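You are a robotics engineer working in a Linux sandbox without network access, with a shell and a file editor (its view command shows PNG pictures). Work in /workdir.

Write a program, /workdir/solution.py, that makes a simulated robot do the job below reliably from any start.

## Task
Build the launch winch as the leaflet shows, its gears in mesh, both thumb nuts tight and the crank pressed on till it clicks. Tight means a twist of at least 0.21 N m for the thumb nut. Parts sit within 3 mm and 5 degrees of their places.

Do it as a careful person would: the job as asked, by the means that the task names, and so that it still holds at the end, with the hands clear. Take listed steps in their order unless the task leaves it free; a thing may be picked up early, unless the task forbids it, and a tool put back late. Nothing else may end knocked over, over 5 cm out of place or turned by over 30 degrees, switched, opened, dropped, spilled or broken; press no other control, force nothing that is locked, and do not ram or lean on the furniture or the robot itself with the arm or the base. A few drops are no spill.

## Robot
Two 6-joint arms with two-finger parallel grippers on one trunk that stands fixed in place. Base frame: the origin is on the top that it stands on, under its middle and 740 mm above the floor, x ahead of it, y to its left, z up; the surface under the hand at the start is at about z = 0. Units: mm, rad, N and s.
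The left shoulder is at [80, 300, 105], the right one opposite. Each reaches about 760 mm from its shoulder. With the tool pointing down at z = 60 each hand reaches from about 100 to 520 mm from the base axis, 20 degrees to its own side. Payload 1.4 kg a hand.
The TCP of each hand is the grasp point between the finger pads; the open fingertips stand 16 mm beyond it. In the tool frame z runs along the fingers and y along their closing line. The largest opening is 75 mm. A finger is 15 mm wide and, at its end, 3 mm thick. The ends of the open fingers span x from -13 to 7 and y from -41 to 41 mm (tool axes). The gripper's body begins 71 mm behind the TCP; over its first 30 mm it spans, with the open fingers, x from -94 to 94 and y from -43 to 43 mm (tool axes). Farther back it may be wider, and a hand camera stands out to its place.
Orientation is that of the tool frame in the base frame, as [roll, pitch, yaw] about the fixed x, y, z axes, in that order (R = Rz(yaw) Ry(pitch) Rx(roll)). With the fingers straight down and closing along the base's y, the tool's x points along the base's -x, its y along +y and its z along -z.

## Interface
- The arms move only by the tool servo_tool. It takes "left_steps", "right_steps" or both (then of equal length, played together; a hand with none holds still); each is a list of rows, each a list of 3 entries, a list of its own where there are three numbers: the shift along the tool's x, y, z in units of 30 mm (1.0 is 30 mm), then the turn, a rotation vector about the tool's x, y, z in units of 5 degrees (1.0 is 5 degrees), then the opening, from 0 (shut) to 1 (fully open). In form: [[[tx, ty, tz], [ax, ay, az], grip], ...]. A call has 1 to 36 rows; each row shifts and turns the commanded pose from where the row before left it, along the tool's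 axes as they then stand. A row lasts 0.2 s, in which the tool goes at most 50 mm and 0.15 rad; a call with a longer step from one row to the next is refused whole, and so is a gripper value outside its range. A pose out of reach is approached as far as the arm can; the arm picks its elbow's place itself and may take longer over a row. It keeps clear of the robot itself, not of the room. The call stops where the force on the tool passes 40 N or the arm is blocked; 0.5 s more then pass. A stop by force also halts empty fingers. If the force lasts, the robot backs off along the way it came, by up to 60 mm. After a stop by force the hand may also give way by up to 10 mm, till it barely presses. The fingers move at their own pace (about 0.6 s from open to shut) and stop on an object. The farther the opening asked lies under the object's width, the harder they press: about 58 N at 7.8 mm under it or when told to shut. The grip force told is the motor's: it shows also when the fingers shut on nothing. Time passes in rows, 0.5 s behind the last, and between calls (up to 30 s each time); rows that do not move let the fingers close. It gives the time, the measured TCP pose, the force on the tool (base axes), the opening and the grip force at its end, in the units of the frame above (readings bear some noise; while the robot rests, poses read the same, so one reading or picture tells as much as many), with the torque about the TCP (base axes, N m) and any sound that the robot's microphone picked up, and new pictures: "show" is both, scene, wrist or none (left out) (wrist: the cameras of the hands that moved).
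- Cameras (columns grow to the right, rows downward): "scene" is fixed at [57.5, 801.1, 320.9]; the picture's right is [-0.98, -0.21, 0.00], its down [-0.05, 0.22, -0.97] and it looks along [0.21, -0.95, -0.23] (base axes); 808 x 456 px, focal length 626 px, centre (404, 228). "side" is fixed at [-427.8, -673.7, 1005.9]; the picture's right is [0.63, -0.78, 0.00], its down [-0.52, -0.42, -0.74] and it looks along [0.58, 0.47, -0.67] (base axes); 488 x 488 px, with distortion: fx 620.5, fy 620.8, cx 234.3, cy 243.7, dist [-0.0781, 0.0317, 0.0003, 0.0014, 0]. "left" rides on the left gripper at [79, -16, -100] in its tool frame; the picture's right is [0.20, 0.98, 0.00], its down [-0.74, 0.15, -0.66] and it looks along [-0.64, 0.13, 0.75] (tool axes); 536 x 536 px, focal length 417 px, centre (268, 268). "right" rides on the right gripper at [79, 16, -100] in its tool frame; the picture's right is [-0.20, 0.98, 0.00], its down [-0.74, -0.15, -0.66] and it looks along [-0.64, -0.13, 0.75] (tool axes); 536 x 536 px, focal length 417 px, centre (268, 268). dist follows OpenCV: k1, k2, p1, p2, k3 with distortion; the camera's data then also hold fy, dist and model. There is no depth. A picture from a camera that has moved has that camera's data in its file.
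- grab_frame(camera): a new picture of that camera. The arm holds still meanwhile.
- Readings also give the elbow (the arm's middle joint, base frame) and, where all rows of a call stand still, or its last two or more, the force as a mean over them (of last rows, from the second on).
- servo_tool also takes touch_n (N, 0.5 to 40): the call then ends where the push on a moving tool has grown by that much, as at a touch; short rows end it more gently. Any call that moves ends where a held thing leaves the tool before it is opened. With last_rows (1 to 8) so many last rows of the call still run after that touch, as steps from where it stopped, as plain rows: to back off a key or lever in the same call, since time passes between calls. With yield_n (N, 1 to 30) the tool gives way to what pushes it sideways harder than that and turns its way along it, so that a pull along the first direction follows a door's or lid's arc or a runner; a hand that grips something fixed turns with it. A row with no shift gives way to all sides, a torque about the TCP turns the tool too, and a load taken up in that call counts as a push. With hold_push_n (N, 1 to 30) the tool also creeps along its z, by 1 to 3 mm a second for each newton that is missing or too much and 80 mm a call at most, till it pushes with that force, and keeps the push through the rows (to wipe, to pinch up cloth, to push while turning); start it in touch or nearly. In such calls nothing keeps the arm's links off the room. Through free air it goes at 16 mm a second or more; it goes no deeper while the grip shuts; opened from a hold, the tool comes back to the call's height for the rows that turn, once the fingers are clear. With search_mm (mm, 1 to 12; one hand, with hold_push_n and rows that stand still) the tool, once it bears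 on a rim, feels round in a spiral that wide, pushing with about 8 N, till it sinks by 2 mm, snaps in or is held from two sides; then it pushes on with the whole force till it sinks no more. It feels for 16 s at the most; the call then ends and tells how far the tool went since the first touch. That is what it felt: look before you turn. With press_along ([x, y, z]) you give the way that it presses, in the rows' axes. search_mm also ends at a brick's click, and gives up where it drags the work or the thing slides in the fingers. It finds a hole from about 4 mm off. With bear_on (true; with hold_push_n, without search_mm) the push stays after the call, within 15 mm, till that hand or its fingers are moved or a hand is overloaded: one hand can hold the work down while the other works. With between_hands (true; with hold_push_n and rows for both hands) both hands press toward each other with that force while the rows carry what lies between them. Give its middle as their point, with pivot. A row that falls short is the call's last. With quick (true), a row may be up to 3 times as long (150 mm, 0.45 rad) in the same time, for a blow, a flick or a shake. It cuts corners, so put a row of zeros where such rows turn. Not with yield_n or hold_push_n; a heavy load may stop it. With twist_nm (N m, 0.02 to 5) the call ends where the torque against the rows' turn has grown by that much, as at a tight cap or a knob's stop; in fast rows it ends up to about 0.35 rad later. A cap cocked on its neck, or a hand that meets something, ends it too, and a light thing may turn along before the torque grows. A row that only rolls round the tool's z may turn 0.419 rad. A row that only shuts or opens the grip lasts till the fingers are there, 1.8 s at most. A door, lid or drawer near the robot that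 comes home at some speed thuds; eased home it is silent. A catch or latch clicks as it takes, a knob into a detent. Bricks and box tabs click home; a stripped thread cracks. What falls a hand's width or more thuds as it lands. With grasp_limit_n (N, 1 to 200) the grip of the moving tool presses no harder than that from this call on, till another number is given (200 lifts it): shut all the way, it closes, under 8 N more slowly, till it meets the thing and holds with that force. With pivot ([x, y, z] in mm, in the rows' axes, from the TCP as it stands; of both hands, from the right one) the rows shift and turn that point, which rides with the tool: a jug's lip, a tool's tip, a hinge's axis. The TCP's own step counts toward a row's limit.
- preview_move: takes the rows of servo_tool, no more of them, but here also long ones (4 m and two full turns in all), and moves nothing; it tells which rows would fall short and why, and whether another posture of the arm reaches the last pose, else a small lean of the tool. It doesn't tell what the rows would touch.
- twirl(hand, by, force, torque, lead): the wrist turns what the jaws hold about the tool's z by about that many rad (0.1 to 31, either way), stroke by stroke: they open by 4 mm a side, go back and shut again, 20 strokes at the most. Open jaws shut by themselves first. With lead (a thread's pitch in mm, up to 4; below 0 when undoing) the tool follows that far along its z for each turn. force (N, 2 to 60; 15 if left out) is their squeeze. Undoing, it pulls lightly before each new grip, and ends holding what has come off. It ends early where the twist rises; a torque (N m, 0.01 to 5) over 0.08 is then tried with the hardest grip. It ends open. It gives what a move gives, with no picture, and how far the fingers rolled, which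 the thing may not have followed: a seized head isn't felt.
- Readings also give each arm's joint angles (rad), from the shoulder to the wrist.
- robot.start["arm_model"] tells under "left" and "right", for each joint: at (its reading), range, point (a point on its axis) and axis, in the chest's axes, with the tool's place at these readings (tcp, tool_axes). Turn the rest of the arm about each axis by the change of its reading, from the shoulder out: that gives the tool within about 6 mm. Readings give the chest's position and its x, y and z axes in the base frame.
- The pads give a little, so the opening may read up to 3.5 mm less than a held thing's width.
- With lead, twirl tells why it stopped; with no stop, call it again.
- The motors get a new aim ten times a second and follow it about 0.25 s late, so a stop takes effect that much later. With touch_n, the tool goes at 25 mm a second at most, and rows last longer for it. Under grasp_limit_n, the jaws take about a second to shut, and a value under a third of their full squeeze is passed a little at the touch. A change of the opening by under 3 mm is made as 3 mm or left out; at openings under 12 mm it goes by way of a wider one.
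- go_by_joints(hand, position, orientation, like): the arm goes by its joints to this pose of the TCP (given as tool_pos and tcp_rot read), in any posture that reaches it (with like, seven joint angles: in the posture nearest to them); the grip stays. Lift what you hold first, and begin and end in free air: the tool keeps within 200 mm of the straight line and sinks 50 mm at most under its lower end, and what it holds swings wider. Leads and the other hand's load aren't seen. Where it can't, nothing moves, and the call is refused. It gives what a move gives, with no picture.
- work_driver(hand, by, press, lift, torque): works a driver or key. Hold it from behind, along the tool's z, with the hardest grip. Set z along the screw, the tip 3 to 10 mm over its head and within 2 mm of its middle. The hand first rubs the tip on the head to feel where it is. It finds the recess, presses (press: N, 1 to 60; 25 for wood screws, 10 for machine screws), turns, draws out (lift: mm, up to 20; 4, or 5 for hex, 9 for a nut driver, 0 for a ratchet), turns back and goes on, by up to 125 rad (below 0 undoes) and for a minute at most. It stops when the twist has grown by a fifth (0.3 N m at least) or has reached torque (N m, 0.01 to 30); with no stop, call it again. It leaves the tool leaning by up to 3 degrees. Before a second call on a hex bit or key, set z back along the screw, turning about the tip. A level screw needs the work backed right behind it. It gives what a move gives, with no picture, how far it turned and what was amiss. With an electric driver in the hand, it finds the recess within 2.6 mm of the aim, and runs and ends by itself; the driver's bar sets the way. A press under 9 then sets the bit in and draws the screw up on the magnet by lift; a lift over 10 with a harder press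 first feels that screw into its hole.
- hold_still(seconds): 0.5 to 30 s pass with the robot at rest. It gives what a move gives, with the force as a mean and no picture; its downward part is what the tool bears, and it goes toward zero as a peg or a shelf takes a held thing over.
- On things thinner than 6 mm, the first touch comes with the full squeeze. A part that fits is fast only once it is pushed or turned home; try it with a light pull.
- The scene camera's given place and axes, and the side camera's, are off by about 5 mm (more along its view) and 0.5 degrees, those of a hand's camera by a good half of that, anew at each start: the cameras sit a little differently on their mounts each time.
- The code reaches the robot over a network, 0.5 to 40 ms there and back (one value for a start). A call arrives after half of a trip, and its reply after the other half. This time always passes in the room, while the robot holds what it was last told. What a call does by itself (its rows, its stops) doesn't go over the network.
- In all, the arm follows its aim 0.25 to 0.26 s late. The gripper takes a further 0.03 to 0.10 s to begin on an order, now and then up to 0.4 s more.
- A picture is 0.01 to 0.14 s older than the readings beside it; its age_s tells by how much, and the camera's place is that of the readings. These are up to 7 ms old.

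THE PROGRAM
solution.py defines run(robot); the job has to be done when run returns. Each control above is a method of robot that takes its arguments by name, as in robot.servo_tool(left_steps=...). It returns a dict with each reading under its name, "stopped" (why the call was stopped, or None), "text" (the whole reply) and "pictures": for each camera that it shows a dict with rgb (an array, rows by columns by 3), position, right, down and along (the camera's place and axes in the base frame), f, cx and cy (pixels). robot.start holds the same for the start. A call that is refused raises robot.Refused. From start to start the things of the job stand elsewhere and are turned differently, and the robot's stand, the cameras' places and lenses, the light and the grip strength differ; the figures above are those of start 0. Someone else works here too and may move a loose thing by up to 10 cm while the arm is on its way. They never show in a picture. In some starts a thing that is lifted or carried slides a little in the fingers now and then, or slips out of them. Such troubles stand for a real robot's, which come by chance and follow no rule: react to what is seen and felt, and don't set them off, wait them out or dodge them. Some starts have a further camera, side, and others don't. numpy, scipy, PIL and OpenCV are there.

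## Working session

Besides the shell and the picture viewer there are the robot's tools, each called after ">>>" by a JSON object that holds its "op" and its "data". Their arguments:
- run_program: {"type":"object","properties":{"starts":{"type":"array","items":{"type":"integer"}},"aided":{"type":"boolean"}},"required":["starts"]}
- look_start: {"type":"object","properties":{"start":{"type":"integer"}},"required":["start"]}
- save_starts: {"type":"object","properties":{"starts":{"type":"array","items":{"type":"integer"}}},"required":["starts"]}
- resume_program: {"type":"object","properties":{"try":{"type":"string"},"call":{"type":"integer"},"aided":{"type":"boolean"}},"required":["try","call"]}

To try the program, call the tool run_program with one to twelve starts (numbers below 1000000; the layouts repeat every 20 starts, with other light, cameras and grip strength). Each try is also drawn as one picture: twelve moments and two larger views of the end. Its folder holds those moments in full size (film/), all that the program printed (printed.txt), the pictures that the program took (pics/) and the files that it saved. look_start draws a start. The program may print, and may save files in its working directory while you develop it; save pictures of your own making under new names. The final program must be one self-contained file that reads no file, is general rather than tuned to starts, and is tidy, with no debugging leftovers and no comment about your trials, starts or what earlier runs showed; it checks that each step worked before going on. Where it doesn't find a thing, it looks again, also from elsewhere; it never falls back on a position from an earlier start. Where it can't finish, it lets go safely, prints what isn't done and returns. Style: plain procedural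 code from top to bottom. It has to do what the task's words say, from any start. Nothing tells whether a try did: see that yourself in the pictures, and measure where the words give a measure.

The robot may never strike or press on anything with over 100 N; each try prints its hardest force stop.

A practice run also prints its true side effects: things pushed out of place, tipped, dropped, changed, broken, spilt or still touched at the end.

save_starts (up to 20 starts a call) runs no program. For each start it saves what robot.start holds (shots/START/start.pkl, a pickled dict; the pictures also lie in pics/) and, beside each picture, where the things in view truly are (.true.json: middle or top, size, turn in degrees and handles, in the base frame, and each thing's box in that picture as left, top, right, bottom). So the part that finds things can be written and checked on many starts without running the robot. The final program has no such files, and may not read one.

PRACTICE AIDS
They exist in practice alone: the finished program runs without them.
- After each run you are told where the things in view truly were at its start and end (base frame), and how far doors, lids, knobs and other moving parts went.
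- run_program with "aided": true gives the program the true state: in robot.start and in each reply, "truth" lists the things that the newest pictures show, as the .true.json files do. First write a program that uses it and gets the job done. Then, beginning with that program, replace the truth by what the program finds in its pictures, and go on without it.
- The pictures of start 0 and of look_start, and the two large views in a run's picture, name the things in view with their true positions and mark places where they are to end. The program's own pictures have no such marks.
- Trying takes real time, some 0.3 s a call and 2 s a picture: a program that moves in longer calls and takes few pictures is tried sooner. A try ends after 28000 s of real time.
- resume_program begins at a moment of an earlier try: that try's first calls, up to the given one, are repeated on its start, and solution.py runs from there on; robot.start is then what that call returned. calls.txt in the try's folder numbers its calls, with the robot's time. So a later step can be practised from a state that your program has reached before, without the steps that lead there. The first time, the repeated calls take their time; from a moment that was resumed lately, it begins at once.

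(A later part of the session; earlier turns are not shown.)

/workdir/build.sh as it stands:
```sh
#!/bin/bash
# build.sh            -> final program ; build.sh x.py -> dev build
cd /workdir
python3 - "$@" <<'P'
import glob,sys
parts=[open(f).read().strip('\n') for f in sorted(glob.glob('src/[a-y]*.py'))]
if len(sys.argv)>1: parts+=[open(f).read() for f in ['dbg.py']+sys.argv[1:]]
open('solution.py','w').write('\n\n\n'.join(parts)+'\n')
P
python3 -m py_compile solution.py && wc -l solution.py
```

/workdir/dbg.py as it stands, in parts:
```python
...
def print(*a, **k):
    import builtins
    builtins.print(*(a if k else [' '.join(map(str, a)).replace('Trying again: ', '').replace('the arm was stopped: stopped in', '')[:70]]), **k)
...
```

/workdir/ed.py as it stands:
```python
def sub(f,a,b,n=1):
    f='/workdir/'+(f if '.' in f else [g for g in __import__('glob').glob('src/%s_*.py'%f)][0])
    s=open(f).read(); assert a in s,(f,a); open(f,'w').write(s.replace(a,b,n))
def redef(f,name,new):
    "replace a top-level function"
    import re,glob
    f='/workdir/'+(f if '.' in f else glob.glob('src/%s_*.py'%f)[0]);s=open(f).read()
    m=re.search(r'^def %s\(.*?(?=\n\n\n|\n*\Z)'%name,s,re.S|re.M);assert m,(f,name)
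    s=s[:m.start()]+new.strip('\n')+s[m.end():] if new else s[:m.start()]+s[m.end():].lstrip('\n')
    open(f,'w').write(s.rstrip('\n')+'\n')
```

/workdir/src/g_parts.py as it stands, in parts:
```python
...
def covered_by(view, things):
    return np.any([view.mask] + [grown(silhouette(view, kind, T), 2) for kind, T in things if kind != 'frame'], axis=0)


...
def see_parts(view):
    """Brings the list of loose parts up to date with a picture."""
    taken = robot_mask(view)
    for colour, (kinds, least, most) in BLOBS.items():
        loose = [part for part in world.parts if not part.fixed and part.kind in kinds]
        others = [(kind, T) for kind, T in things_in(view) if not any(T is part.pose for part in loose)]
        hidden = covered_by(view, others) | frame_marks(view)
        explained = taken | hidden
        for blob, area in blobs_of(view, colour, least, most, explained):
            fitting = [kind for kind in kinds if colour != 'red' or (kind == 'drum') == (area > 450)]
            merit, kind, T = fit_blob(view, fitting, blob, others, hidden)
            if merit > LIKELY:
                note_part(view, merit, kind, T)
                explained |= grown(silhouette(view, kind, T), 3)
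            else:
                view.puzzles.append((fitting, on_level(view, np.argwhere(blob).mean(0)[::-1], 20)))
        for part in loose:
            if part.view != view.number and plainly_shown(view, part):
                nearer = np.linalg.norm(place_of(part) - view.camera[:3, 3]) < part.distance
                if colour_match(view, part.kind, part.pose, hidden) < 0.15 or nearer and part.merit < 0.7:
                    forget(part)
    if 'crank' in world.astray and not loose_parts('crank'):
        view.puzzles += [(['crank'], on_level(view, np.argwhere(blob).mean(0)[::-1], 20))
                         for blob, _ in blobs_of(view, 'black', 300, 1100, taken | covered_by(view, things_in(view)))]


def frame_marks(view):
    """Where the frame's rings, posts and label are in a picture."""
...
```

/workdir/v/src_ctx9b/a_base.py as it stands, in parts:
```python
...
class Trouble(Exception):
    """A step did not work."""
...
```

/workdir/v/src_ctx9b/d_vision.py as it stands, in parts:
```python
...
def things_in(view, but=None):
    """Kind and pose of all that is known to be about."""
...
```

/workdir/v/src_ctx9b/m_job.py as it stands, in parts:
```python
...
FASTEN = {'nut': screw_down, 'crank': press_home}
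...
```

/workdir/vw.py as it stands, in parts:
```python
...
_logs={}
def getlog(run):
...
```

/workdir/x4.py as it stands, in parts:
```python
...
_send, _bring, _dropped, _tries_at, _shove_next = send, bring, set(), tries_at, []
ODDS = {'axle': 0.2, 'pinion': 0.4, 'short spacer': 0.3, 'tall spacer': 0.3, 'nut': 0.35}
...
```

```bash
cd /workdir; export OMP_NUM_THREADS=1; cat > e5.py <<'P'
from ed import *
sub('g','''taken | covered_by(view, things_in(view)))]''','''taken | covered_by(view, things_in(view)) | frame_marks(view))]''')
P
python3 e5.py
cat >> x3.py <<'P'
ATTEMPTS = 7
_locate, _lost = locate, []
def locate(*a):
    if len(_lost) > 1: raise Trouble('ABORT')
    try: return _locate(*a)
    except Trouble as e:
        _lost.extend([1] * ('to be found' in str(e))); raise
P
for r in 70 61 64; do echo == $r; grep -n "MARK\|DROP" runs/021_start$r/trace.txt | awk -F: '{print $2}' | awk '{printf "%s %s %s; ", $1,$2=="MARK"?$3:$2,$2=="MARK"?"":$3}' | cut -c1-1700; echo; done
```

```text
== 70
#34 survey ; #45 pick_up ; #47 bring ; #55 engage ; #58 slide_home ; #61 set_in ; #61 done ; #73 pick_up ; #75 bring ; #85 engage ; #88 slide_home ; #91 set_in ; #91 done ; #103 pick_up ; #105 bring ; #113 engage ; #116 slide_home ; #119 set_in ; #119 done ; #131 pick_up ; #133 bring ; #143 engage ; #146 slide_home ; #149 set_in ; #149 done ; #161 pick_up ; #163 bring ; #175 engage ; #179 slide_home ; #182 set_in ; #182 done ; #199 pick_up ; #201 bring ; #209 engage ; #213 slide_home ; #216 set_in ; #216 done ; #227 pick_up ; #229 bring ; #237 engage ; #241 slide_home ; #244 set_in ; #244 done ; #256 pick_up ; #257 DROP green; #257 ! follow; #257 ! bring; #257 ! set_in; #257 ! do_step; #258 recovered ; #273 pick_up ; #275 bring ; #283 engage ; #287 slide_home ; #290 set_in ;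 #290 done ; #302 pick_up ; #304 bring ; #314 engage ; #318 slide_home ; #321 set_in ; #321 done ; #332 pick_up ; #334 bring ; #344 engage ; #348 slide_home ; #351 set_in ; #351 done ; #363 pick_up ; #365 bring ; #373 engage ; #376 slide_home ; #379 set_in ; #471 done ; #483 pick_up ; #484 DROP nut; #484 ! follow; #484 ! bring; #484 ! set_in; #484 ! do_step; #487 recovered ; #497 recovered ; #512 shove ; #519 recovered ; #533 shove ; #544 pick_up ; #546 bring ; #556 engage ; #559 slide_home ; #569 recovered ; #641 recovered ; #713 recovered ; #785 recovered ; #857 recovered ; #927 recovered ; #1000 recovered ; #1073 recovered ; #1144 recovered ; 

== 61
#35 survey ; #47 pick_up ; #48 DROP axle; #48 ! follow; #48 ! bring; #48 ! set_in; #48 ! do_step; #50 recovered ; #64 pick_up ; #66 bring ; #78 engage ; #81 slide_home ; #84 set_in ; #84 done ; #97 pick_up ; #99 bring ; #113 engage ; #116 slide_home ; #119 set_in ; #119 done ; #134 shove ; #146 recovered ; #163 pick_up ; #171 bring ; #177 put_down ; #177 recovered ; #184 recovered ; #199 pick_up ; #200 DROP axle; #200 ! follow; #200 ! bring; #200 ! set_in; #200 ! do_step; #201 recovered ; #222 pick_up ; #224 bring ; #276 engage ; #313 bring ; #319 put_down ; #319 recovered ; #333 pick_up ; #337 bring ; #359 engage ; #362 slide_home ; #365 set_in ; #365 done ; #404 pick_up ; #406 bring ; #414 engage ; #417 slide_home ; #420 set_in ; #420 done ; #435 pick_up ; #437 bring ; #445 engage ; #449 slide_home ; #452 set_in ; #452 done ; #463 pick_up ; #465 bring ; #473 engage ; #477 slide_home ; #480 set_in ; #480 done ; #491 pick_up ; #493 bring ; #503 engage ; #507 slide_home ; #510 set_in ; #510 done ; #523 pick_up ; #525 bring ; #537 engage ; #541 slide_home ; #544 set_in ; #544 done ; #555 pick_up ; #556 DROP drum; #556 ! follow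; #556 ! bring; #556 ! set_in; #556 ! do_step; #558 recovered ; #575 pick_up ; #577 bring ; #587 engage ; #591 slide_home ; #594 set_in ; #594 done ; #608 pick_up ; #610 bring ; #618 engage ; #622 slide_home ; #625 set_in ; #625 done ; #636 pick_up ; #637 DROP nut; #637 ! follow; #637 ! bring; #637 ! set_in; #637 ! do_step; #638 recovered ; #653 pick_up ; #655 bring ; #679 engage ; #682 slide_home ; #685 set_in ; #832 done ; #849 pick_up ; #856 bring ; #862 put_down ; #862 recovered ; #874 pick_up ; #878 bring ; #916 engage ; #919 slide_home ; #922 set

== 64
#35 survey ; #48 pick_up ; #49 DROP axle; #49 ! follow; #49 ! bring; #49 ! set_in; #49 ! do_step; #50 recovered ; #67 pick_up ; #69 bring ; #81 engage ; #84 slide_home ; #87 set_in ; #87 done ; #99 pick_up ; #101 bring ; #113 engage ; #116 slide_home ; #119 set_in ; #119 done ; #137 shove ; #148 pick_up ; #150 bring ; #162 engage ; #165 slide_home ; #168 set_in ; #168 done ; #180 pick_up ; #182 bring ; #190 engage ; #193 slide_home ; #196 set_in ; #196 done ; #207 pick_up ; #209 bring ; #219 engage ; #223 slide_home ; #226 set_in ; #226 done ; #238 pick_up ; #240 bring ; #250 engage ; #254 slide_home ; #257 set_in ; #257 done ; #270 pick_up ; #272 bring ; #294 engage ; #298 slide_home ; #301 set_in ; #301 done ; #314 pick_up ; #315 DROP green; #315 ! follow; #315 ! bring; #315 ! set_in; #315 ! do_step; #316 recovered ; #331 pick_up ; #333 bring ; #341 engage ; #349 slide_home ; #352 set_in ; #352 done ; #364 pick_up ; #366 bring ; #374 engage ; #378 slide_home ; #381 set_in ; #381 done ; #393 pick_up ; #394 DROP bridge; #394 ! follow; #394 ! bring; #394 ! set_in; #394 ! do_step; #395 recovered ; #416 shove ; #434 shove ; #460 shove ; #492 shove ; #511 shove ; #578 recovered ; #594 shove ; #694 shove ; #789 shove ; #807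 recovered ; #822 shove ; #865 shove ; #879 shove ; #886 recovered ; #906 shove ; #913 recovered ; #934 shove ; #941 recovered ; #962 shove ; #977 shove ; #984 recovered ; #1011 shove ; #1025 shove ; #1047 shove ; #1064 shove ; #1111 shove ; #1140 shove ; #1192 recovered ; #1249 shove ; #1361 shove ; #1534 shove ; #1653 shove ; #1664 recovered ; #2000 recovered ; #2191 recovered ; #2261 recovered ; 
```

```bash
cd /workdir; grep -n "MARK\|DROP" runs/021_start61/trace.txt | awk -F: '{print $2}' | awk '{printf "%s %s %s; ", $1,$2=="MARK"?$3:$2,$2=="MARK"?"":$3}' | cut -c1690-2400; echo; echo "RESUME=('021_start70',487)" > r.py; ./build.sh x3.py r.py
```

```text
 ; #922 set_in ; #1021 done ; #1036 pick_up ; #1037 DROP crank; #1037 ! follow; #1037 ! bring; #1037 ! put_down; #1037 ! set_in; #1037 ! do_step; #1042 recovered ; #1057 pick_up ; #1058 DROP crank; #1058 ! follow; #1058 ! bring; #1058 ! set_in; #1058 ! do_step; #1059 recovered ; #1132 recovered ; #1179 pick_up ; #1181 bring ; #1187 put_down ; #1203 pick_up ; #1205 bring ; #1211 put_down ; #1227 pick_up ; #1229 bring ; #1235 put_down ; #1252 pick_up ; #1254 bring ; #1260 put_down ; #1289 recovered ; #1337 pick_up ; #1339 bring ; #1345 put_down ; #1483 pick_up ; #1485 bring ; #1491 put_down ; #1646 pick_up ; #1648 bring ; #1654 put_down ; #1716 recovered ; #1788 pick_up ; #1790 bring ; #1796 put_down ; #

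2821 solution.py
```

>>> {"op": "resume_program", "data": {"try": "021_start70", "call": 487, "aided": true}}

```text
start 70: the program ran to its end; ended at 1413 s after 270 calls; force stops 0; side effects: none; picture: runs/022_start70/film.png
truly, at the start (base frame, mm): steel axle middle [175.0, 190.0, 44.0], turned -90.0 degrees; steel axle middle [175.0, 154.0, 44.0], turned -90.0 degrees; steel axle middle [175.0, 118.0, 44.0], turned -90.0 degrees; pinion shaft middle [23.0, 150.0, 42.0], turned 155.0 degrees; short spacer middle [172.0, -269.0, 14.0], turned 101.0 degrees; tall spacer middle [173.0, -321.0, 18.0], turned 21.0 degrees; double gear middle [259.0, -372.0, 32.0], turned 143.0 degrees; double gear middle [252.0, 180.0, 27.0], turned -85.0 degrees; drum gear middle [298.0, -229.0, 23.0], turned -92.0 degrees; bridge plate middle [358.0, -60.0, 23.0], turned -90.0 degrees; thumb nut middle [399.0, 36.0, 16.0], turned 96.0 degrees; thumb nut middle [377.0, -390.0, 9.0], turned 140.0 degrees; winch crank middle [301.0, 65.0, 19.0], turned -51.0 degrees; duster middle [231.0, 464.0, 18.0], its own corners [[325.0, 516.0, 5.0], [322.0, 429.0, 10.0], [140.0, 457.0, 1.0], [193.0, 550.0, 1.0]], 25% lying open; winch leaflet middle [541.0, -47.0, 133.0], turned -91.0 degrees; winch board middle [270.0, -60.0, 11.0], turned -90.0 degrees
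truly, at the end (base frame, mm): steel axle middle [235.0, -124.0, 48.0], turned -168.0 degrees; steel axle middle [235.0, -44.0, 48.0], turned -135.0 degrees; steel axle middle [235.0, -84.0, 48.0], turned -106.0 degrees; pinion shaft middle [236.0, -4.0, 55.0], turned 149.0 degrees; tall spacer middle [235.0, -124.0, 36.0], turned 170.0 degrees; double gear middle [235.0, -43.0, 50.0], turned 129.0 degrees; double gear middle [236.0, -84.0, 54.0], turned 163.0 degrees; drum gear middle [235.0, -124.0, 59.0], turned 7.0 degrees; bridge plate middle [235.0, -61.0, 77.0], turned -90.0 degrees; thumb nut middle [236.0, 44.0, 88.0], turned -16.0 degrees; thumb nut middle [235.0, -166.0, 88.0], turned -150.0 degrees; winch crank middle [245.0, -1.0, 103.0], turned 15.0 degrees; teal t-shirt middle [243.0, -561.0, 32.0], its own corners (two of the hem, then the upper outer ends) [[164.0, -565.0, 1.0], [236.0, -557.0, 1.0], [292.0, -659.0, 1.0], [188.0, -484.0, 1.0]], the middle of its top edge [327.0, -583.0, 5.0], 21% lying open; duster middle [231.0, 464.0, 18.0], its own corners [[325.0, 516.0, 5.0], [322.0, 429.0, 10.0], [140.0, 457.0, 1.0], [193.0, 550.0, 1.0]], 25% lying open; red tape gun middle [314.0, 819.0, 29.0], turned 10.0 degrees
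the nut cannot be taken as it lies.
the nut cannot be set down as it is held.
ALL DONE
real 1057 cpu 64 MB 118 calls 757 clock 1413
```

```bash
cd /workdir; grep -v "look\|glide\|feel\|grip_nut\|opening\|route\|follow" runs/022_start70/trace.txt | cut -c1-150 | head -60
```

```text
#487 === STEP nut -105.0
#490 locate nut 0.63 d295 [149.1 -120.9 7.5 | 0.0 -0.0 yaw -0.3]
#490 plan nut [149.1 -120.9 7.5 | 0.0 -0.0 yaw -0.3] right cost 2.0 lean 8 0.3s
#493 plan nut [151.2 -124.3 21.8 | 0.0 0.1 yaw -178.7] None 0.1s
#493 plan nut [151.2 -124.3 21.8 | 0.0 0.1 yaw -178.7] None 0.1s
#493   ! pick_up the nut cannot be taken as it lies
#493   ! set_in the nut cannot be taken as it lies
#493   ! do_step the nut cannot be taken as it lies
#497 MARK recovered clock 893
#497 locate nut 0.73 d173 [151.2 -124.3 21.8 | 0.0 0.1 yaw -178.7]
#497 plan nut [151.2 -124.3 21.8 | 0.0 0.1 yaw -178.7] None 0.1s
#497 plan nut [151.2 -124.3 21.8 | 0.0 0.1 yaw -178.7] None 0.5s
#497 plan nut [151.2 -124.3 21.8 | 0.0 0.1 yaw -178.7] right cost 8.5 lean -36 0.2s
#497 relay ('right', '8.5', '[48.2 -240.0 22.0 | 89.9 0.1 yaw 0.1]') 0.8s
#499 plan nut [148.0 -126.0 22.0 | -0.0 0.0 yaw -178.2] right cost 7.7 lean -36 0.1s
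#510 MARK pick_up clock 914
#512   ! bring the nut cannot be set down as it is held
#512   ! put_down the nut cannot be set down as it is held
#512   ! set_in the nut cannot be set down as it is held
#512   ! do_step the nut cannot be set down as it is held
#520 MARK bring clock 933
#526 MARK put_down clock 943
#526 MARK recovered clock 943
#526 locate nut 0.75 d140 [130.7 -255.4 9.3 | 1.7 1.7 yaw -10.1]
#526 plan nut [130.7 -255.4 9.3 | 1.7 1.7 yaw -10.1] right cost 2.4 lean 6 0.3s
#529 plan nut [132.5 -255.6 9.7 | 1.6 2.7 yaw 23.6] right cost 1.3 lean 5 0.0s
#538 MARK pick_up clock 966
#540 MARK bring clock 971
#548 MARK engage clock 980
#551 MARK slide_home clock 984
#554 check nut True 0.79 [0.1 -105.0 88.9 | 1.1 0.7 yaw -30.0]
#554 MARK set_in clock 987
#560 check nut True 0.74 [0.0 -105.0 89.0 | 1.0 1.2 yaw -29.9]
#580 check nut True 0.72 [-0.2 -105.1 87.7 | 1.4 1.2 yaw -30.3]
#601 check nut True 0.84 [-0.5 -105.1 86.4 | 1.4 0.9 yaw -30.9]
#622 check nut True 0.78 [-0.6 -105.1 84.9 | 1.8 0.4 yaw -31.6]
#643 check nut True 0.88 [-0.7 -105.1 83.3 | 1.7 1.1 yaw -32.0]
#658 check nut True 0.88 [-0.7 -105.2 82.3 | 1.9 0.9 yaw -33.2]
#673 tighten True 0.04 0.52
#675 MARK done clock 1238
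#675 === STEP crank 57.0
#675 locate crank 0.70 d186 [76.8 143.0 20.0 | -49.8 -40.2 yaw -49.8]
#675 plan crank [76.8 143.0 20.0 | -49.8 -40.2 yaw -49.8] left cost 43.5 lean 11 0.9s
#675 plan crank [76.8 143.0 20.0 | -49.8 -40.2 yaw -49.8] None 0.8s
#675 plan crank [76.8 143.0 20.0 | -49.8 -40.2 yaw -49.8] None 0.8s
#675 plan crank [76.8 143.0 20.0 | -49.8 -40.2 yaw -49.8] None 0.8s
#675 plan crank [76.8 143.0 20.0 | -49.8 -40.2 yaw -49.8] None 0.8s
#675 plan crank [76.8 143.0 20.0 | -49.8 -40.2 yaw -49.8] None 0.8s
#675 plan crank [76.8 143.0 20.0 | -49.8 -40.2 yaw -49.8] None 0.8s
#675 plan crank [76.8 143.0 20.0 | -49.8 -40.2 yaw -49.8] None 0.8s
#675 plan crank [76.8 143.0 20.0 | -49.8 -40.2 yaw -49.8] None 0.8s
#675 plan crank [76.8 143.0 20.0 | -49.8 -40.2 yaw -49.8] None 0.8s
#675 plan crank [76.8 143.0 20.0 | -49.8 -40.2 yaw -49.8] None 0.8s
#675 plan crank [76.8 143.0 20.0 | -49.8 -40.2 yaw -49.8] None 0.8s
#675 plan crank [76.8 143.0 20.0 | -49.8 -40.2 yaw -49.8] None 0.8s
#675 plan crank [76.8 143.0 20.0 | -49.8 -40.2 yaw -49.8] None 0.8s
#675 plan crank [76.8 143.0 20.0 | -49.8 -40.2 yaw -49.8] None 0.8s
#675 plan crank [76.8 143.0 20.0 | -49.8 -40.2 yaw -49.8] None 0.9s
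#675 plan crank [76.8 143.0 20.0 | -49.8 -40.2 yaw -49.8] None 0.8s
#675 plan crank [76.8 143.0 20.0 | -49.8 -40.2 yaw -49.8] left cost 4.1 lean 6 1.1s
```

```bash
cd /workdir; ps aux --sort=-%cpu | head -5; nproc; uptime; python3 - <<'P'
from vw import *
import vw
for run in ('022_start70','021_start66','020_start6','019_start41','017_start22'):
    _,log,_=getlog(run)
    a=[e['real'] for e in log if e['snap']];b=[e['real'] for e in log if not e['snap']]
    print(run,len(a),'%.2f'%np.mean(a),len(b),'%.2f'%np.mean(b),'clock',log[-1]['reply']['clock']-log[0]['reply']['clock'],'real %.0f'%(sum(a)+sum(b)));vw._logs.clear()
P
ls -l --time-style=full-iso runs | tail -22 | awk '{print $7,$9}' | cut -c1-8,19-
```

```text
USER       PID %CPU %MEM    VSZ   RSS TTY      STAT START   TIME COMMAND
root        51  0.8  0.0      0     0 ?        S    01:32   6:14 [kswapd0]
root         1  0.4  0.3  67400 14988 ?        S<Ll 01:32   3:19 /process_api --firecracker-init --addr 0.0.0.0:2024 --max-ws-buffer-size 32768 --block-local-connections --log-vsock-port 5002 --control-vsock-port 5001 --listen-vsock-port 2024 --tcp-readiness-only --auth-required
root     22612  0.3  0.0      0     0 ?        I    07:28   1:11 [kdamond.0]
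2
 13:37:24 up 12:04,  0 users,  load average: 0.02, 0.05, 0.05
022_start70 45 1.79 225 4.07 clock 535.5 real 996
021_start66 338 1.30 963 2.72 clock 2718.4 real 3057
020_start6 58 1.52 88 4.19 clock 332.9 real 457
019_start41 275 1.23 380 5.52 clock 2888.7 real 2434
017_start22 218 1.08 572 2.01 clock 1476.2 real 1386
07:11:34 018_start24
07:41:32 018_start26
08:03:32 018_start27
07:15:32 018_start30
07:56:17 018_start31
07:53:10 018_start35
06:59:05 018_start37
09:59:44 019_start41
09:42:39 019_start44
09:38:39 019_start46
09:27:19 019_start47
09:22:33 019_start50
09:59:36 019_start51
09:45:19 019_start56
08:46:12 019_start59
10:08:58 020_start0
10:15:04 020_start6
12:37:32 021_start61
12:31:02 021_start64
11:54:27 021_start66
11:41:06 021_start70
13:36:56 022_start70
```

```bash
cd /workdir; cat > x5.py <<'P'
exec(open('/workdir/x4.py').read())
FASTEN['nut'] = lambda nut: None
ODDS.update({'axle': 0.15, 'nut': 0.45, 'bridge': 0.65, 'crank': 0.65})
_shove_next.append(1)
P
./build.sh x5.py
```

```text
2787 solution.py
```

>>> {"op": "run_program", "data": {"starts": [72,73,77,78,87,86], "aided": true}}

```text
start 72: the program ran to its end; ended at 694 s after 410 calls; force stops 0; side effects: none; picture: runs/023_start72/film.png
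truly, at the start (base frame, mm): steel axle middle [225.0, 190.0, 44.0], turned -90.0 degrees; steel axle middle [225.0, 154.0, 44.0], turned -90.0 degrees; steel axle middle [225.0, 118.0, 44.0], turned -90.0 degrees; pinion shaft middle [128.0, 190.0, 42.0], turned 40.0 degrees; short spacer middle [229.0, -258.0, 14.0], turned 85.0 degrees; tall spacer middle [241.0, -220.0, 18.0], turned 161.0 degrees; double gear middle [456.0, -372.0, 32.0], turned -77.0 degrees; double gear middle [320.0, 214.0, 27.0], turned 56.0 degrees; drum gear middle [300.0, -240.0, 23.0], turned -80.0 degrees; bridge plate middle [408.0, -60.0, 23.0], turned -90.0 degrees; thumb nut middle [452.0, -5.0, 16.0], turned -180.0 degrees; thumb nut middle [292.0, -351.0, 16.0], turned 127.0 degrees; winch crank middle [370.0, 97.0, 19.0], turned -34.0 degrees; duster middle [281.0, 464.0, 18.0], its own corners [[375.0, 516.0, 5.0], [372.0, 429.0, 10.0], [190.0, 457.0, 1.0], [243.0, 550.0, 1.0]], 25% lying open; winch frame middle [285.0, -60.0, 51.0], turned -90.0 degrees; winch board middle [320.0, -60.0, 11.0], turned -90.0 degrees
truly, at the end (base frame, mm): steel axle middle [285.0, -123.0, 48.0], turned -117.0 degrees; steel axle middle [285.0, -83.0, 48.0], turned -90.0 degrees; steel axle middle [285.0, -43.0, 48.0], turned -29.0 degrees; pinion shaft middle [285.0, -3.0, 55.0], turned 59.0 degrees; short spacer middle [285.0, -83.0, 32.0], turned -138.0 degrees; tall spacer middle [285.0, -123.0, 36.0], turned 134.0 degrees; double gear middle [285.0, -43.0, 50.0], turned -91.0 degrees; double gear middle [285.0, -83.0, 54.0], turned -26.0 degrees; drum gear middle [285.0, -124.0, 59.0], turned 24.0 degrees; bridge plate middle [351.0, -57.0, 13.0], turned -89.0 degrees; thumb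 nut middle [452.0, -5.0, 16.0], turned -180.0 degrees; thumb nut middle [292.0, -351.0, 16.0], turned 127.0 degrees; winch crank middle [370.0, 97.0, 19.0], turned -34.0 degrees; duster middle [281.0, 464.0, 18.0], its own corners [[375.0, 516.0, 5.0], [372.0, 429.0, 10.0], [190.0, 457.0, 1.0], [243.0, 550.0, 1.0]], 25% lying open; teal t-shirt middle [293.0, -561.0, 32.0], its own corners (two of the hem, then the upper outer ends) [[214.0, -565.0, 1.0], [286.0, -557.0, 1.0], [342.0, -659.0, 1.0], [238.0, -484.0, 1.0]], the middle of its top edge [377.0, -583.0, 5.0], 21% lying open
the arm was stopped: DROP bridge.
the bridge cannot be taken as it lies.
the bridge cannot be taken as it lies.
the bridge cannot be taken as it lies.
the bridge cannot be taken as it lies.
the bridge cannot be taken as it lies.
the bridge cannot be taken as it lies.
GAVE UP 9
real 949 cpu 101 MB 232 calls 410 clock 694

start 73: the program ran to its end; ended at 1505 s after 594 calls; force stops 0; side effects: none; picture: runs/023_start73/film.png
truly, at the start (base frame, mm): steel axle middle [225.0, 90.0, 44.0], turned -90.0 degrees; steel axle middle [225.0, 54.0, 44.0], turned -90.0 degrees; steel axle middle [225.0, 18.0, 44.0], turned -90.0 degrees; pinion shaft middle [53.0, 87.0, 42.0], turned -63.0 degrees; short spacer middle [239.0, -392.0, 14.0], turned -67.0 degrees; tall spacer middle [301.0, -409.0, 18.0], turned 170.0 degrees; double gear middle [467.0, -453.0, 32.0], turned -24.0 degrees; double gear middle [303.0, 104.0, 27.0], turned -40.0 degrees; drum gear middle [349.0, -339.0, 23.0], turned -173.0 degrees; bridge plate middle [408.0, -160.0, 23.0], turned -90.0 degrees; thumb nut middle [334.0, -10.0, 16.0], turned 78.0 degrees; thumb nut middle [250.0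, -458.0, 16.0], turned 148.0 degrees; winch crank middle [359.0, -227.0, 19.0], turned -120.0 degrees; duster middle [281.0, 364.0, 18.0], its own corners [[375.0, 416.0, 5.0], [372.0, 329.0, 10.0], [190.0, 357.0, 1.0], [243.0, 450.0, 1.0]], 25% lying open; winch board middle [320.0, -160.0, 11.0], turned -90.0 degrees; winch frame middle [285.0, -160.0, 51.0], turned -90.0 degrees
truly, at the end (base frame, mm): steel axle middle [285.0, -223.0, 48.0], turned -135.0 degrees; steel axle middle [285.0, -183.0, 48.0], turned -118.0 degrees; steel axle middle [285.0, -143.0, 48.0], turned -62.0 degrees; pinion shaft middle [285.0, -103.0, 55.0], turned -105.0 degrees; short spacer middle [285.0, -183.0, 32.0], turned -10.0 degrees; tall spacer middle [285.0, -223.0, 36.0], turned -163.0 degrees; double gear middle [285.0, -143.0, 50.0], turned 18.0 degrees; double gear middle [386.0, -163.0, 26.0], turned 141.0 degrees; drum gear middle [349.0, -339.0, 23.0], turned -173.0 degrees; bridge plate middle [428.0, -165.0, 23.0], turned -87.0 degrees; thumb nut middle [334.0, -10.0, 16.0], turned 78.0 degrees; thumb nut middle [250.0, -458.0, 16.0], turned 148.0 degrees; winch crank middle [361.0, -230.0, 19.0], turned -130.0 degrees; duster middle [281.0, 364.0, 18.0], its own corners [[375.0, 416.0, 5.0], [372.0, 329.0, 10.0], [190.0, 357.0, 1.0], [243.0, 450.0, 1.0]], 25% lying open; teal t-shirt middle [293.0, -661.0, 32.0], its own corners (two of the hem, then the upper outer ends) [[214.0, -665.0, 1.0], [286.0, -657.0, 1.0], [342.0, -759.0, 1.0], [238.0, -584.0, 1.0]], the middle of its top edge [377.0, -683.0, 5.0], 21% lying open; winch frame middle [285.0, -160.0, 51.0], turned -90.0 degrees
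the arm was stopped: DROP pinion.
the arm was stopped: DROP blue gear.
the arm was stopped: DROP green gear.
the green gear cannot be taken as it lies.
the fingers met something over the part.
the fingers met something over the part.
the fingers met something over the part.
the green gear cannot be taken as it lies.
the green gear cannot be taken as it lies.
GAVE UP 7
real 1992 cpu 552 MB 208 calls 594 clock 1505

start 77: the program ran to its end; ended at 1955 s after 858 calls; force stops 0; side effects: none; picture: runs/023_start77/film.png
truly, at the start (base frame, mm): steel axle middle [175.0, 90.0, 44.0], turned -90.0 degrees; steel axle middle [175.0, 54.0, 44.0], turned -90.0 degrees; steel axle middle [175.0, 18.0, 44.0], turned -90.0 degrees; pinion shaft middle [59.0, 94.0, 42.0], turned 69.0 degrees; short spacer middle [170.0, -391.0, 14.0], turned -106.0 degrees; tall spacer middle [226.0, -439.0, 18.0], turned 86.0 degrees; double gear middle [294.0, -427.0, 32.0], turned -7.0 degrees; double gear middle [254.0, 122.0, 27.0], turned 20.0 degrees; drum gear middle [394.0, -330.0, 23.0], turned -87.0 degrees; bridge plate middle [358.0, -160.0, 23.0], turned -90.0 degrees; thumb nut middle [264.0, 36.0, 16.0], turned -54.0 degrees; thumb nut middle [399.0, -443.0, 16.0], turned 149.0 degrees; winch crank middle [323.0, 43.0, 19.0], turned 169.0 degrees; winch leaflet middle [545.0, -186.0, 133.0], turned -92.0 degrees; duster middle [231.0, 364.0, 18.0], its own corners [[325.0, 416.0, 5.0], [322.0, 329.0, 10.0], [140.0, 357.0, 1.0], [193.0, 450.0, 1.0]], 25% lying open; winch board middle [270.0, -160.0, 11.0], turned -90.0 degrees
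truly, at the end (base frame, mm): steel axle middle [235.0, -223.0, 48.0], turned 9.0 degrees; steel axle middle [236.0, -183.0, 48.0], turned -117.0 degrees; steel axle middle [236.0, -143.0, 48.0], turned -61.0 degrees; pinion shaft middle [235.0, -103.0, 55.0], turned -30.0 degrees; short spacer middle [236.0, -183.0, 32.0], turned 91.0 degrees; tall spacer middle [235.0, -223.0, 36.0], turned 133.0 degrees; double gear middle [235.0, -143.0, 50.0], turned -40.0 degrees; double gear middle [235.0, -183.0, 54.0], turned -99.0 degrees; drum gear middle [235.0, -223.0, 59.0], turned 68.0 degrees; bridge plate middle [414.0, -168.0, 13.0], turned -89.0 degrees; thumb nut middle [264.0, 36.0, 16.0], turned -54.0 degrees; thumb nut middle [399.0, -443.0, 16.0], turned 149.0 degrees; winch crank middle [323.0, 43.0, 19.0], turned 169.0 degrees; duster middle [231.0, 364.0, 18.0], its own corners [[325.0, 416.0, 5.0], [322.0, 329.0, 10.0], [140.0, 357.0, 1.0], [193.0, 450.0, 1.0]], 25% lying open; teal t-shirt middle [243.0, -661.0, 32.0], its own corners (two of the hem, then the upper outer ends) [[164.0, -665.0, 1.0], [236.0, -657.0, 1.0], [292.0, -759.0, 1.0], [188.0, -584.0, 1.0]], the middle of its top edge [327.0, -683.0, 5.0], 21% lying open; red tape gun middle [314.0, 719.0, 29.0], turned 10.0 degrees
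the arm was stopped: DROP axle.
the axle is not where it was.
the axle cannot be taken as it lies.
the axle cannot be taken as it lies.
the axle cannot be taken as it lies.
the axle cannot be set down as it is held.
the arm was stopped: DROP green gear.
the arm was stopped: DROP bridge.
 row 4 (left hand): the held thing left the tool; the commanded pose i
the bridge is not where it was.
the bridge is not where it was.
the bridge is not where it was.
the bridge is not where it was.
no bridge is to be found.
GAVE UP 9
real 2278 cpu 471 MB 218 calls 858 clock 1955

start 78: the program ran to its end; ended at 1298 s after 726 calls; force stops 0; side effects: none; picture: runs/023_start78/film.png
truly, at the start (base frame, mm): steel axle middle [225.0, 240.0, 44.0], turned -90.0 degrees; steel axle middle [225.0, 204.0, 44.0], turned -90.0 degrees; steel axle middle [225.0, 168.0, 44.0], turned -90.0 degrees; pinion shaft middle [123.0, 225.0, 42.0], turned 96.0 degrees; short spacer middle [217.0, -220.0, 14.0], turned -143.0 degrees; tall spacer middle [265.0, -290.0, 18.0], turned 179.0 degrees; double gear middle [355.0, -257.0, 32.0], turned 70.0 degrees; double gear middle [340.0, 284.0, 27.0], turned 39.0 degrees; drum gear middle [445.0, -175.0, 23.0], turned 170.0 degrees; bridge plate middle [408.0, -10.0, 23.0], turned -90.0 degrees; thumb nut middle [306.0, 157.0, 16.0], turned -46.0 degrees; thumb nut middle [417.0, -340.0, 9.0], turned 75.0 degrees; winch crank middle [457.0, -60.0, 19.0], turned 80.0 degrees; teal t-shirt middle [293.0, -511.0, 32.0], its own corners (two of the hem, then the upper outer ends) [[214.0, -515.0, 1.0], [286.0, -507.0, 1.0], [342.0, -609.0, 1.0], [238.0, -434.0, 1.0]], the middle of its top edge [377.0, -533.0, 5.0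], 21% lying open; duster middle [281.0, 514.0, 18.0], its own corners [[375.0, 566.0, 5.0], [372.0, 479.0, 10.0], [190.0, 507.0, 1.0], [243.0, 600.0, 1.0]], 25% lying open; winch frame middle [285.0, -10.0, 51.0], turned -90.0 degrees
truly, at the end (base frame, mm): steel axle middle [285.0, -73.0, 48.0], turned -100.0 degrees; steel axle middle [285.0, -33.0, 48.0], turned 27.0 degrees; steel axle middle [285.0, 7.0, 48.0], turned -14.0 degrees; pinion shaft middle [285.0, 47.0, 55.0], turned 0.0 degrees; short spacer middle [285.0, -33.0, 32.0], turned 142.0 degrees; tall spacer middle [285.0, -73.0, 36.0], turned 179.0 degrees; double gear middle [285.0, 7.0, 50.0], turned 1.0 degrees; double gear middle [285.0, -33.0, 54.0], turned 64.0 degrees; drum gear middle [285.0, -73.0, 59.0], turned -92.0 degrees; bridge plate middle [284.0, -9.0, 77.0], turned -90.0 degrees; thumb nut middle [285.0, 95.0, 95.0], turned -112.0 degrees; thumb nut middle [285.0, -109.0, 95.0], turned -64.0 degrees; winch crank middle [277.0, 54.0, 103.0], turned 135.0 degrees; teal t-shirt middle [293.0, -511.0, 32.0], its own corners (two of the hem, then the upper outer ends) [[214.0, -515.0, 1.0], [286.0, -507.0, 1.0], [342.0, -609.0, 1.0], [238.0, -434.0, 1.0]], the middle of its top edge [377.0, -533.0, 5.0], 21% lying open; duster middle [281.0, 514.0, 18.0], its own corners [[375.0, 566.0, 5.0], [372.0, 479.0, 10.0], [190.0, 507.0, 1.0], [243.0, 600.0, 1.0]], 25% lying open; red tape gun middle [364.0, 869.0, 29.0], turned 10.0 degrees
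the arm was stopped: DROP axle.
the arm was stopped: DROP short spacer.
the arm was stopped: DROP blue gear.
the arm was stopped: DROP bridge.
the arm was stopped: DROP nut.
the arm was stopped: DROP crank.
the crank is not where it was.
ALL DONE
real 1649 cpu 201 MB 237 calls 726 clock 1298

start 87: the program ran to its end; ended at 1421 s after 753 calls; force stops 0; side effects: none; picture: runs/023_start87/film.png
truly, at the start (base frame, mm): steel axle middle [225.0, -10.0, 44.0], turned -90.0 degrees; steel axle middle [225.0, -46.0, 44.0], turned -90.0 degrees; steel axle middle [225.0, -82.0, 44.0], turned -90.0 degrees; pinion shaft middle [162.0, 52.0, 42.0], turned 129.0 degrees; short spacer middle [219.0, -504.0, 14.0], turned -148.0 degrees; tall spacer middle [268.0, -512.0, 18.0], turned 158.0 degrees; double gear middle [415.0, -578.0, 32.0], turned -115.0 degrees; double gear middle [372.0, 55.0, 27.0], turned -73.0 degrees; drum gear middle [380.0, -476.0, 23.0], turned -80.0 degrees; bridge plate middle [408.0, -260.0, 23.0], turned -90.0 degrees; thumb nut middle [453.0, -334.0, 16.0], turned 152.0 degrees; thumb nut middle [294.0, -578.0, 16.0], turned -70.0 degrees; winch crank middle [456.0, -70.0, 19.0], turned 149.0 degrees; winch board middle [320.0, -260.0, 11.0], turned -90.0 degrees; duster middle [281.0, 264.0, 18.0], its own corners [[375.0, 316.0, 5.0], [372.0, 229.0, 10.0], [190.0, 257.0, 1.0], [243.0, 350.0, 1.0]], 25% lying open; winch frame middle [285.0, -260.0, 51.0], turned -90.0 degrees
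truly, at the end (base frame, mm): steel axle middle [286.0, -285.0, 48.0], turned -153.0 degrees; steel axle middle [285.0, -325.0, 48.0], turned -46.0 degrees; steel axle middle [286.0, -245.0, 48.0], turned -46.0 degrees; pinion shaft middle [286.0, -205.0, 55.0], turned 103.0 degrees; short spacer middle [286.0, -285.0, 32.0], turned -39.0 degrees; tall spacer middle [285.0, -325.0, 36.0], turned 103.0 degrees; double gear middle [286.0, -245.0, 50.0], turned 70.0 degrees; double gear middle [285.0, -285.0, 54.0], turned -146.0 degrees; drum gear middle [285.0, -325.0, 59.0], turned -79.0 degrees; bridge plate middle [285.0, -262.0, 77.0], turned -90.0 degrees; thumb nut middle [287.0, -157.0, 95.0], turned -170.0 degrees; thumb nut middle [285.0, -367.0, 95.0], turned -9.0 degrees; red tape gun middle [364.0, 619.0, 29.0], turned 10.0 degrees; duster middle [281.0, 264.0, 18.0], its own corners [[375.0, 316.0, 5.0], [372.0, 229.0, 10.0], [190.0, 257.0, 1.0], [243.0, 350.0, 1.0]], 25% lying open; winch frame middle [286.0, -262.0, 51.0], turned -90.0 degrees; teal t-shirt middle [293.0, -761.0, 32.0], its own corners (two of the hem, then the upper outer ends) [[214.0, -765.0, 1.0], [286.0, -757.0, 1.0], [342.0, -859.0, 1.0], [238.0, -684.0, 1.0]], the middle of its top edge [377.0, -783.0, 5.0], 21% lying open
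the arm was stopped: DROP axle.
the axle cannot be taken as it lies.
the axle is not in the fingers.
the axle is not where it was.
the tall spacer is not where it was.
the arm was stopped: DROP blue gear.
the arm was stopped: DROP green gear.
the arm was stopped: DROP drum.
the fingers met something over the part.
the drum is not in the fingers.
the arm was stopped: DROP bridge.
the arm was stopped: DROP nut.
ALL DONE
real 1801 cpu 300 MB 237 calls 753 clock 1421

start 86: the program ran to its end; ended at 1600 s after 709 calls; force stops 0; side effects: none; picture: runs/023_start86/film.png
truly, at the start (base frame, mm): steel axle middle [225.0, 390.0, 44.0], turned -90.0 degrees; steel axle middle [225.0, 354.0, 44.0], turned -90.0 degrees; steel axle middle [225.0, 318.0, 44.0], turned -90.0 degrees; pinion shaft middle [117.0, 484.0, 42.0], turned -140.0 degrees; short spacer middle [215.0, -38.0, 14.0], turned -90.0 degrees; tall spacer middle [228.0, -74.0, 18.0], turned -19.0 degrees; double gear middle [383.0, -144.0, 32.0], turned 28.0 degrees; double gear middle [379.0, 410.0, 27.0], turned 103.0 degrees; drum gear middle [300.0, -40.0, 23.0], turned -80.0 degrees; bridge plate middle [408.0, 140.0, 23.0], turned -90.0 degrees; thumb nut middle [356.0, 169.0, 16.0], turned -66.0 degrees; thumb nut middle [290.0, -187.0, 12.0], turned 11.0 degrees; winch crank middle [434.0, 313.0, 19.0], turned 123.0 degrees; teal t-shirt middle [293.0, -361.0, 32.0], its own corners (two of the hem, then the upper outer ends) [[214.0, -365.0, 1.0], [286.0, -357.0, 1.0], [342.0, -459.0, 1.0], [238.0, -284.0, 1.0]], the middle of its top edge [377.0, -383.0, 5.0], 21% lying open; winch board middle [320.0, 140.0, 11.0], turned -90.0 degrees; winch frame middle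 [285.0, 140.0, 51.0], turned -90.0 degrees
truly, at the end (base frame, mm): 
the arm was stopped: DROP blue gear.
the arm was stopped: DROP green gear.
the arm was stopped: DROP drum.
the arm was stopped: DROP drum.
the drum cannot be brought within reach.
the drum cannot be taken as it lies.
the drum cannot be taken as it lies.
the drum cannot be taken as it lies.
the drum cannot be taken as it lies.
GAVE UP 8
real 1991 cpu 433 MB 229 calls 709 clock 1600
```

```bash
cd /workdir; f() { grep -v "glide\|feel\|grip_nut\|opening\|follow\| ! set_in\| ! do_step" runs/$1/trace.txt | awk -v a=$2 '{n=substr($1,2)+0; if(n>=a) print}' | cut -c1-140 | uniq | head -$3; }; echo == 72; f 023_start72 330 40; echo == 77; grep -n "DROP bridge" runs/023_start77/trace.txt | head -1;  grep "DROP" runs/023_start73/trace.txt runs/023_start86/trace.txt | grep -v '!' | cut -c1-120
```

```text
== 72
#331 look r pic 117 reg slip [ 0.21 -0.35  0.06] tool [0.3 -63.0 107.3 | 2.6 7.5 yaw -107.0] 1.1s
#331 check drum True 0.86 [-0.1 -63.2 44.4 | 0.4 -0.2 yaw 101.3]
#331 MARK set_in clock 530
#331 MARK done clock 530
#331 === STEP bridge 0
#331 locate bridge 0.81 d234 [123.1 -0.5 17.8 | -0.0 0.1 yaw -0.1]
#331 plan bridge [123.1 -0.5 17.8 | -0.0 0.1 yaw -0.1] right cost 2.7 lean 16 0.3s
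#334 look r pic 118 reg slip [-0.14 -0.16 -0.39] tool [122.5 -5.0 74.2 | 0.3 15.2 yaw -90.4] 2.4s
#334 plan bridge [123.4 -0.0 18.2 | -0.1 -0.2 yaw 0.0] right cost 2.0 lean 16 0.1s
#341 look r pic 119 reg slip [-0.2  -0.31 -0.38] held 0.84 [125.5 0.6 18.1 | -0.1 -0.3 yaw 0.1] inhand [-0.08  0.32 -0.21  0.01  0.13  0.05]
#343 MARK pick_up clock 548
#343 route high [ 64. 130. 130. 132. 132. 132.] 0.3s
#344    HEARD heard: thud
#344 DROP bridge [12.7 -0.3 124.8 | 0.1 0.4 yaw 1.0] row 5 of 9
#344   ! bring the arm was stopped: DROP bridge
#345 MARK recovered clock 552
#348 look r pic 120 reg slip [0.23 0.34 0.31] tool [14.6 -23.2 135.7 | -8.8 17.6 yaw -61.8] 2.6s
#348 locate bridge 0.87 d229 [65.9 3.4 7.5 | -0.0 -0.1 yaw 1.2]
#348 plan bridge [65.9 3.4 7.5 | -0.0 -0.1 yaw 1.2] right cost 8.9 lean 8 0.2s
#351 look r pic 121 reg slip [0.07 0.16 0.03] tool [62.9 2.5 67.3 | -0.9 8.3 yaw -88.2] 1.9s
#351 plan bridge [64.2 5.2 6.7 | -0.1 -0.2 yaw 1.3] None 0.1s
#351   ! pick_up the bridge cannot be taken as it lies
#355 MARK recovered clock 568
#358 look r pic 122 reg slip [ 0.17 -0.18  0.25] tool [-12.2 -22.4 134.2 | 1.4 3.2 yaw -121.2] 5.5s
#358 locate bridge 0.96 d267 [66.3 2.9 8.5 | 0.1 -0.1 yaw 1.3]
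#358 plan bridge [66.3 2.9 8.5 | 0.1 -0.1 yaw 1.3] left cost 5.1 lean 16 0.6s
#362 look l pic 123 reg slip [-0.61  0.34 -1.02] tool [67.0 6.7 69.3 | 0.8 -15.7 yaw 91.9] 9.0s
#362 plan bridge [66.6 1.7 7.6 | -0.0 0.3 yaw 1.3] None 0.1s
#362   ! pick_up the bridge cannot be taken as it lies
#366 MARK recovered clock 598
#369 look l pic 124 reg slip [ 0.09  0.43 -0.07] tool [-7.6 37.9 133.2 | 6.9 -30.0 yaw 103.3] 3.0s
#369 locate bridge 0.92 d251 [66.2 3.2 8.4 | 0.0 0.1 yaw 1.2]
#369 plan bridge [66.2 3.2 8.4 | 0.0 0.1 yaw 1.2] left cost 8.8 lean 16 0.2s
#372 look l pic 125 reg slip [-1.1  -0.57 -0.67] tool [61.9 1.2 72.4 | -0.2 -17.2 yaw 91.6] 8.1s
#372 plan bridge [66.9 2.2 6.8 | -0.8 0.6 yaw 1.3] None 0.1s
#372 plan bridge [66.9 2.2 6.8 | -0.8 0.6 yaw 1.3] None 0.0s
#372   ! pick_up the bridge cannot be taken as it lies
#376 MARK recovered clock 619
#379 look l pic 126 reg slip [0.1  0.31 0.01] tool [-6.0 37.7 132.5 | 7.6 -29.8 yaw 103.1] 2.9s
#379 locate bridge 0.92 d250 [66.1 3.7 8.5 | 0.1 0.1 yaw 1.2]
== 77
849:#587 DROP bridge [66.8 7.8 124.5 | 0.1 -0.1 yaw 0.1] row 3 of 9
runs/023_start73/trace.txt:#154 DROP pinion [-138.9 148.3 64.4 | 1.1 0.9 yaw -57.0] row 6 of 20
runs/023_start73/trace.txt:#305 DROP blue gear [124.0 -99.9 89.6 | 2.6 0.4 yaw -22.1] row 6 of 16
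runs/023_start73/trace.txt:#353 DROP green gear [-1.6 -26.8 109.0 | 0.4 0.6 yaw -68.2] row 12 of 15
runs/023_start86/trace.txt:#266 DROP blue gear [160.8 -111.2 71.9 | 1.4 -0.7 yaw 50.8] row 6 of 18
runs/023_start86/trace.txt:#313 DROP green gear [81.4 97.8 104.4 | 0.0 -0.0 yaw -18.9] row 7 of 16
runs/023_start86/trace.txt:#359 DROP drum [1.2 -81.5 132.4 | 0.6 -0.8 yaw -54.3] row 9 of 15
runs/023_start86/trace.txt:#396 DROP drum [-1.9 -219.8 84.4 | -4.4 60.6 yaw -100.0] row 2 of 14
```

```bash
cd /workdir; cat > tf <<'P'
#!/bin/bash
grep -v "glide\|feel\|grip_nut\|opening\|follow\| ! set_in\| ! do_step" /workdir/runs/$1/trace.txt | awk -v a=$2 '{n=substr($1,2)+0; if(n>=a) print}' | sed 's/slip \[[^]]*\] //; s/ [0-9.]*s$//' | cut -c1-150 | uniq | head -$3
P
chmod +x tf; ./tf 023_start77 587 48
```

```text
#587 DROP bridge [66.8 7.8 124.5 | 0.1 -0.1 yaw 0.1] row 3 of 9
#587   ! bring the arm was stopped: DROP bridge
#588 MARK recovered clock 1224
#591 look r pic 179 reg tool [65.0 -53.0 213.2 | 14.4 5.2 yaw -57.1]
#591 locate bridge 0.85 d327 [132.5 4.3 18.7 | -0.0 0.0 yaw 0.2]
#591 plan bridge [132.5 4.3 18.7 | -0.0 0.0 yaw 0.2] left cost 3.6 lean 32
#595 look l pic 180 NOREG tool [130.7 9.1 69.9 | 0.2 -31.8 yaw 91.2]
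#595 plan bridge [130.6 6.1 19.6 | -1.9 -0.3 yaw 0.1] left cost 2.7 lean 32
#602 look l pic 181 NOREG held 0.68 [132.0 4.5 20.1 | -1.9 -0.4 yaw -0.0] inhand [-0.06 -2.02 -0.48 -0.24  0.42 -0.01]
#604 MARK pick_up clock 1256
#604 route high [ 59. 130. 130. 133. 133. 132.]
#605   ! bring the arm was stopped: stopped in row 4 (left hand): the held thing left the tool; the commanded pose is now the measured one
#606 MARK recovered clock 1259
#609 look l pic 182 reg tool [49.6 65.4 143.9 | 9.7 -18.0 yaw 118.9]
#611 look l pic 183 NOREG tool [141.6 64.8 79.3 | 21.7 -22.2 yaw 134.4]
#613 look l pic 184 reg tool [11.6 133.8 174.4 | 8.5 -13.4 yaw 84.8]
#615 look l pic 185 NOREG tool [170.1 94.9 80.8 | -0.6 -31.1 yaw 89.6]
#617 look l pic 186 NOREG tool [136.5 339.7 138.5 | -0.1 -1.4 yaw 89.5]
#620 look r pic 187 reg tool [151.3 -144.4 145.8 | 0.4 0.1 yaw 75.2]
#622 look r pic 188 reg tool [-10.9 143.7 145.2 | -0.5 -0.0 yaw -52.2]
#625 look l pic 189 reg tool [-92.0 15.4 138.6 | 3.5 -19.0 yaw 135.6]
#628 look r pic 190 reg tool [65.1 -238.7 209.5 | 14.5 -6.2 yaw 88.0]
#630 look r pic 191 reg tool [131.7 -29.7 146.8 | 0.0 1.0 yaw 129.6]
#632 look r pic 192 NOREG tool [141.4 -10.4 79.7 | 31.1 -1.0 yaw 178.6]
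#634 look r pic 193 reg tool [-111.2 222.5 169.7 | 4.2 14.5 yaw 155.5]
#636 look r pic 194 reg tool [-113.2 221.4 177.2 | 1.8 14.8 yaw -66.0]
#639 look l pic 195 reg tool [-110.3 15.3 143.7 | 2.2 -19.6 yaw 27.8]
#641 look l pic 196 reg tool [-118.2 129.0 145.3 | 1.1 -0.5 yaw 63.4]
#644 look r pic 197 reg tool [15.4 -312.3 210.9 | 11.3 -10.1 yaw 34.6]
#647 look l pic 198 NOREG tool [142.4 342.8 150.6 | 0.8 -0.3 yaw -165.4]
#649 look l pic 199 reg tool [9.6 137.4 174.0 | 7.3 -11.9 yaw -170.2]
#649 locate bridge 0.72 d389 [178.5 -8.5 8.4 | 0.0 0.0 yaw 1.0]
#649 plan bridge [178.5 -8.5 8.4 | 0.0 0.0 yaw 1.0] right cost 5.6 lean -16
#653 look r pic 200 NOREG tool [171.9 -14.9 62.1 | -0.6 14.9 yaw 91.9]
#653   ! pick_up the bridge is not where it was
#658 MARK recovered clock 1407
#661 look r pic 201 reg tool [106.9 94.1 177.7 | 10.5 10.0 yaw 115.0]
#663 look r pic 202 reg tool [160.0 55.7 81.1 | 15.4 -26.9 yaw 118.8]
#665 look r pic 203 reg tool [76.2 66.5 142.2 | 0.6 -0.8 yaw 113.3]
#667 look r pic 204 NOREG tool [143.6 82.8 83.5 | 18.8 -4.6 yaw 163.8]
#669 look r pic 205 reg tool [-112.3 218.7 167.1 | 3.4 14.0 yaw 155.6]
#671 look r pic 206 reg tool [82.2 -145.3 212.2 | 14.7 -1.0 yaw 107.5]
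#673 look r pic 207 reg tool [41.1 243.8 145.0 | 9.2 17.6 yaw -157.4]
#675 look r pic 208 reg tool [-129.5 116.6 203.1 | 3.5 14.9 yaw 155.6]
#677 look r pic 209 reg tool [123.7 -260.8 146.9 | 0.1 -0.1 yaw 54.0]
#680 look l pic 210 reg tool [-107.0 18.4 139.8 | 2.4 -19.4 yaw 99.2]
#682 look l pic 211 reg tool [-98.1 13.4 138.9 | 3.1 -19.1 yaw 63.0]
#685 look r pic 212 reg tool [-115.6 218.6 171.3 | 2.3 14.1 yaw -30.6]
```

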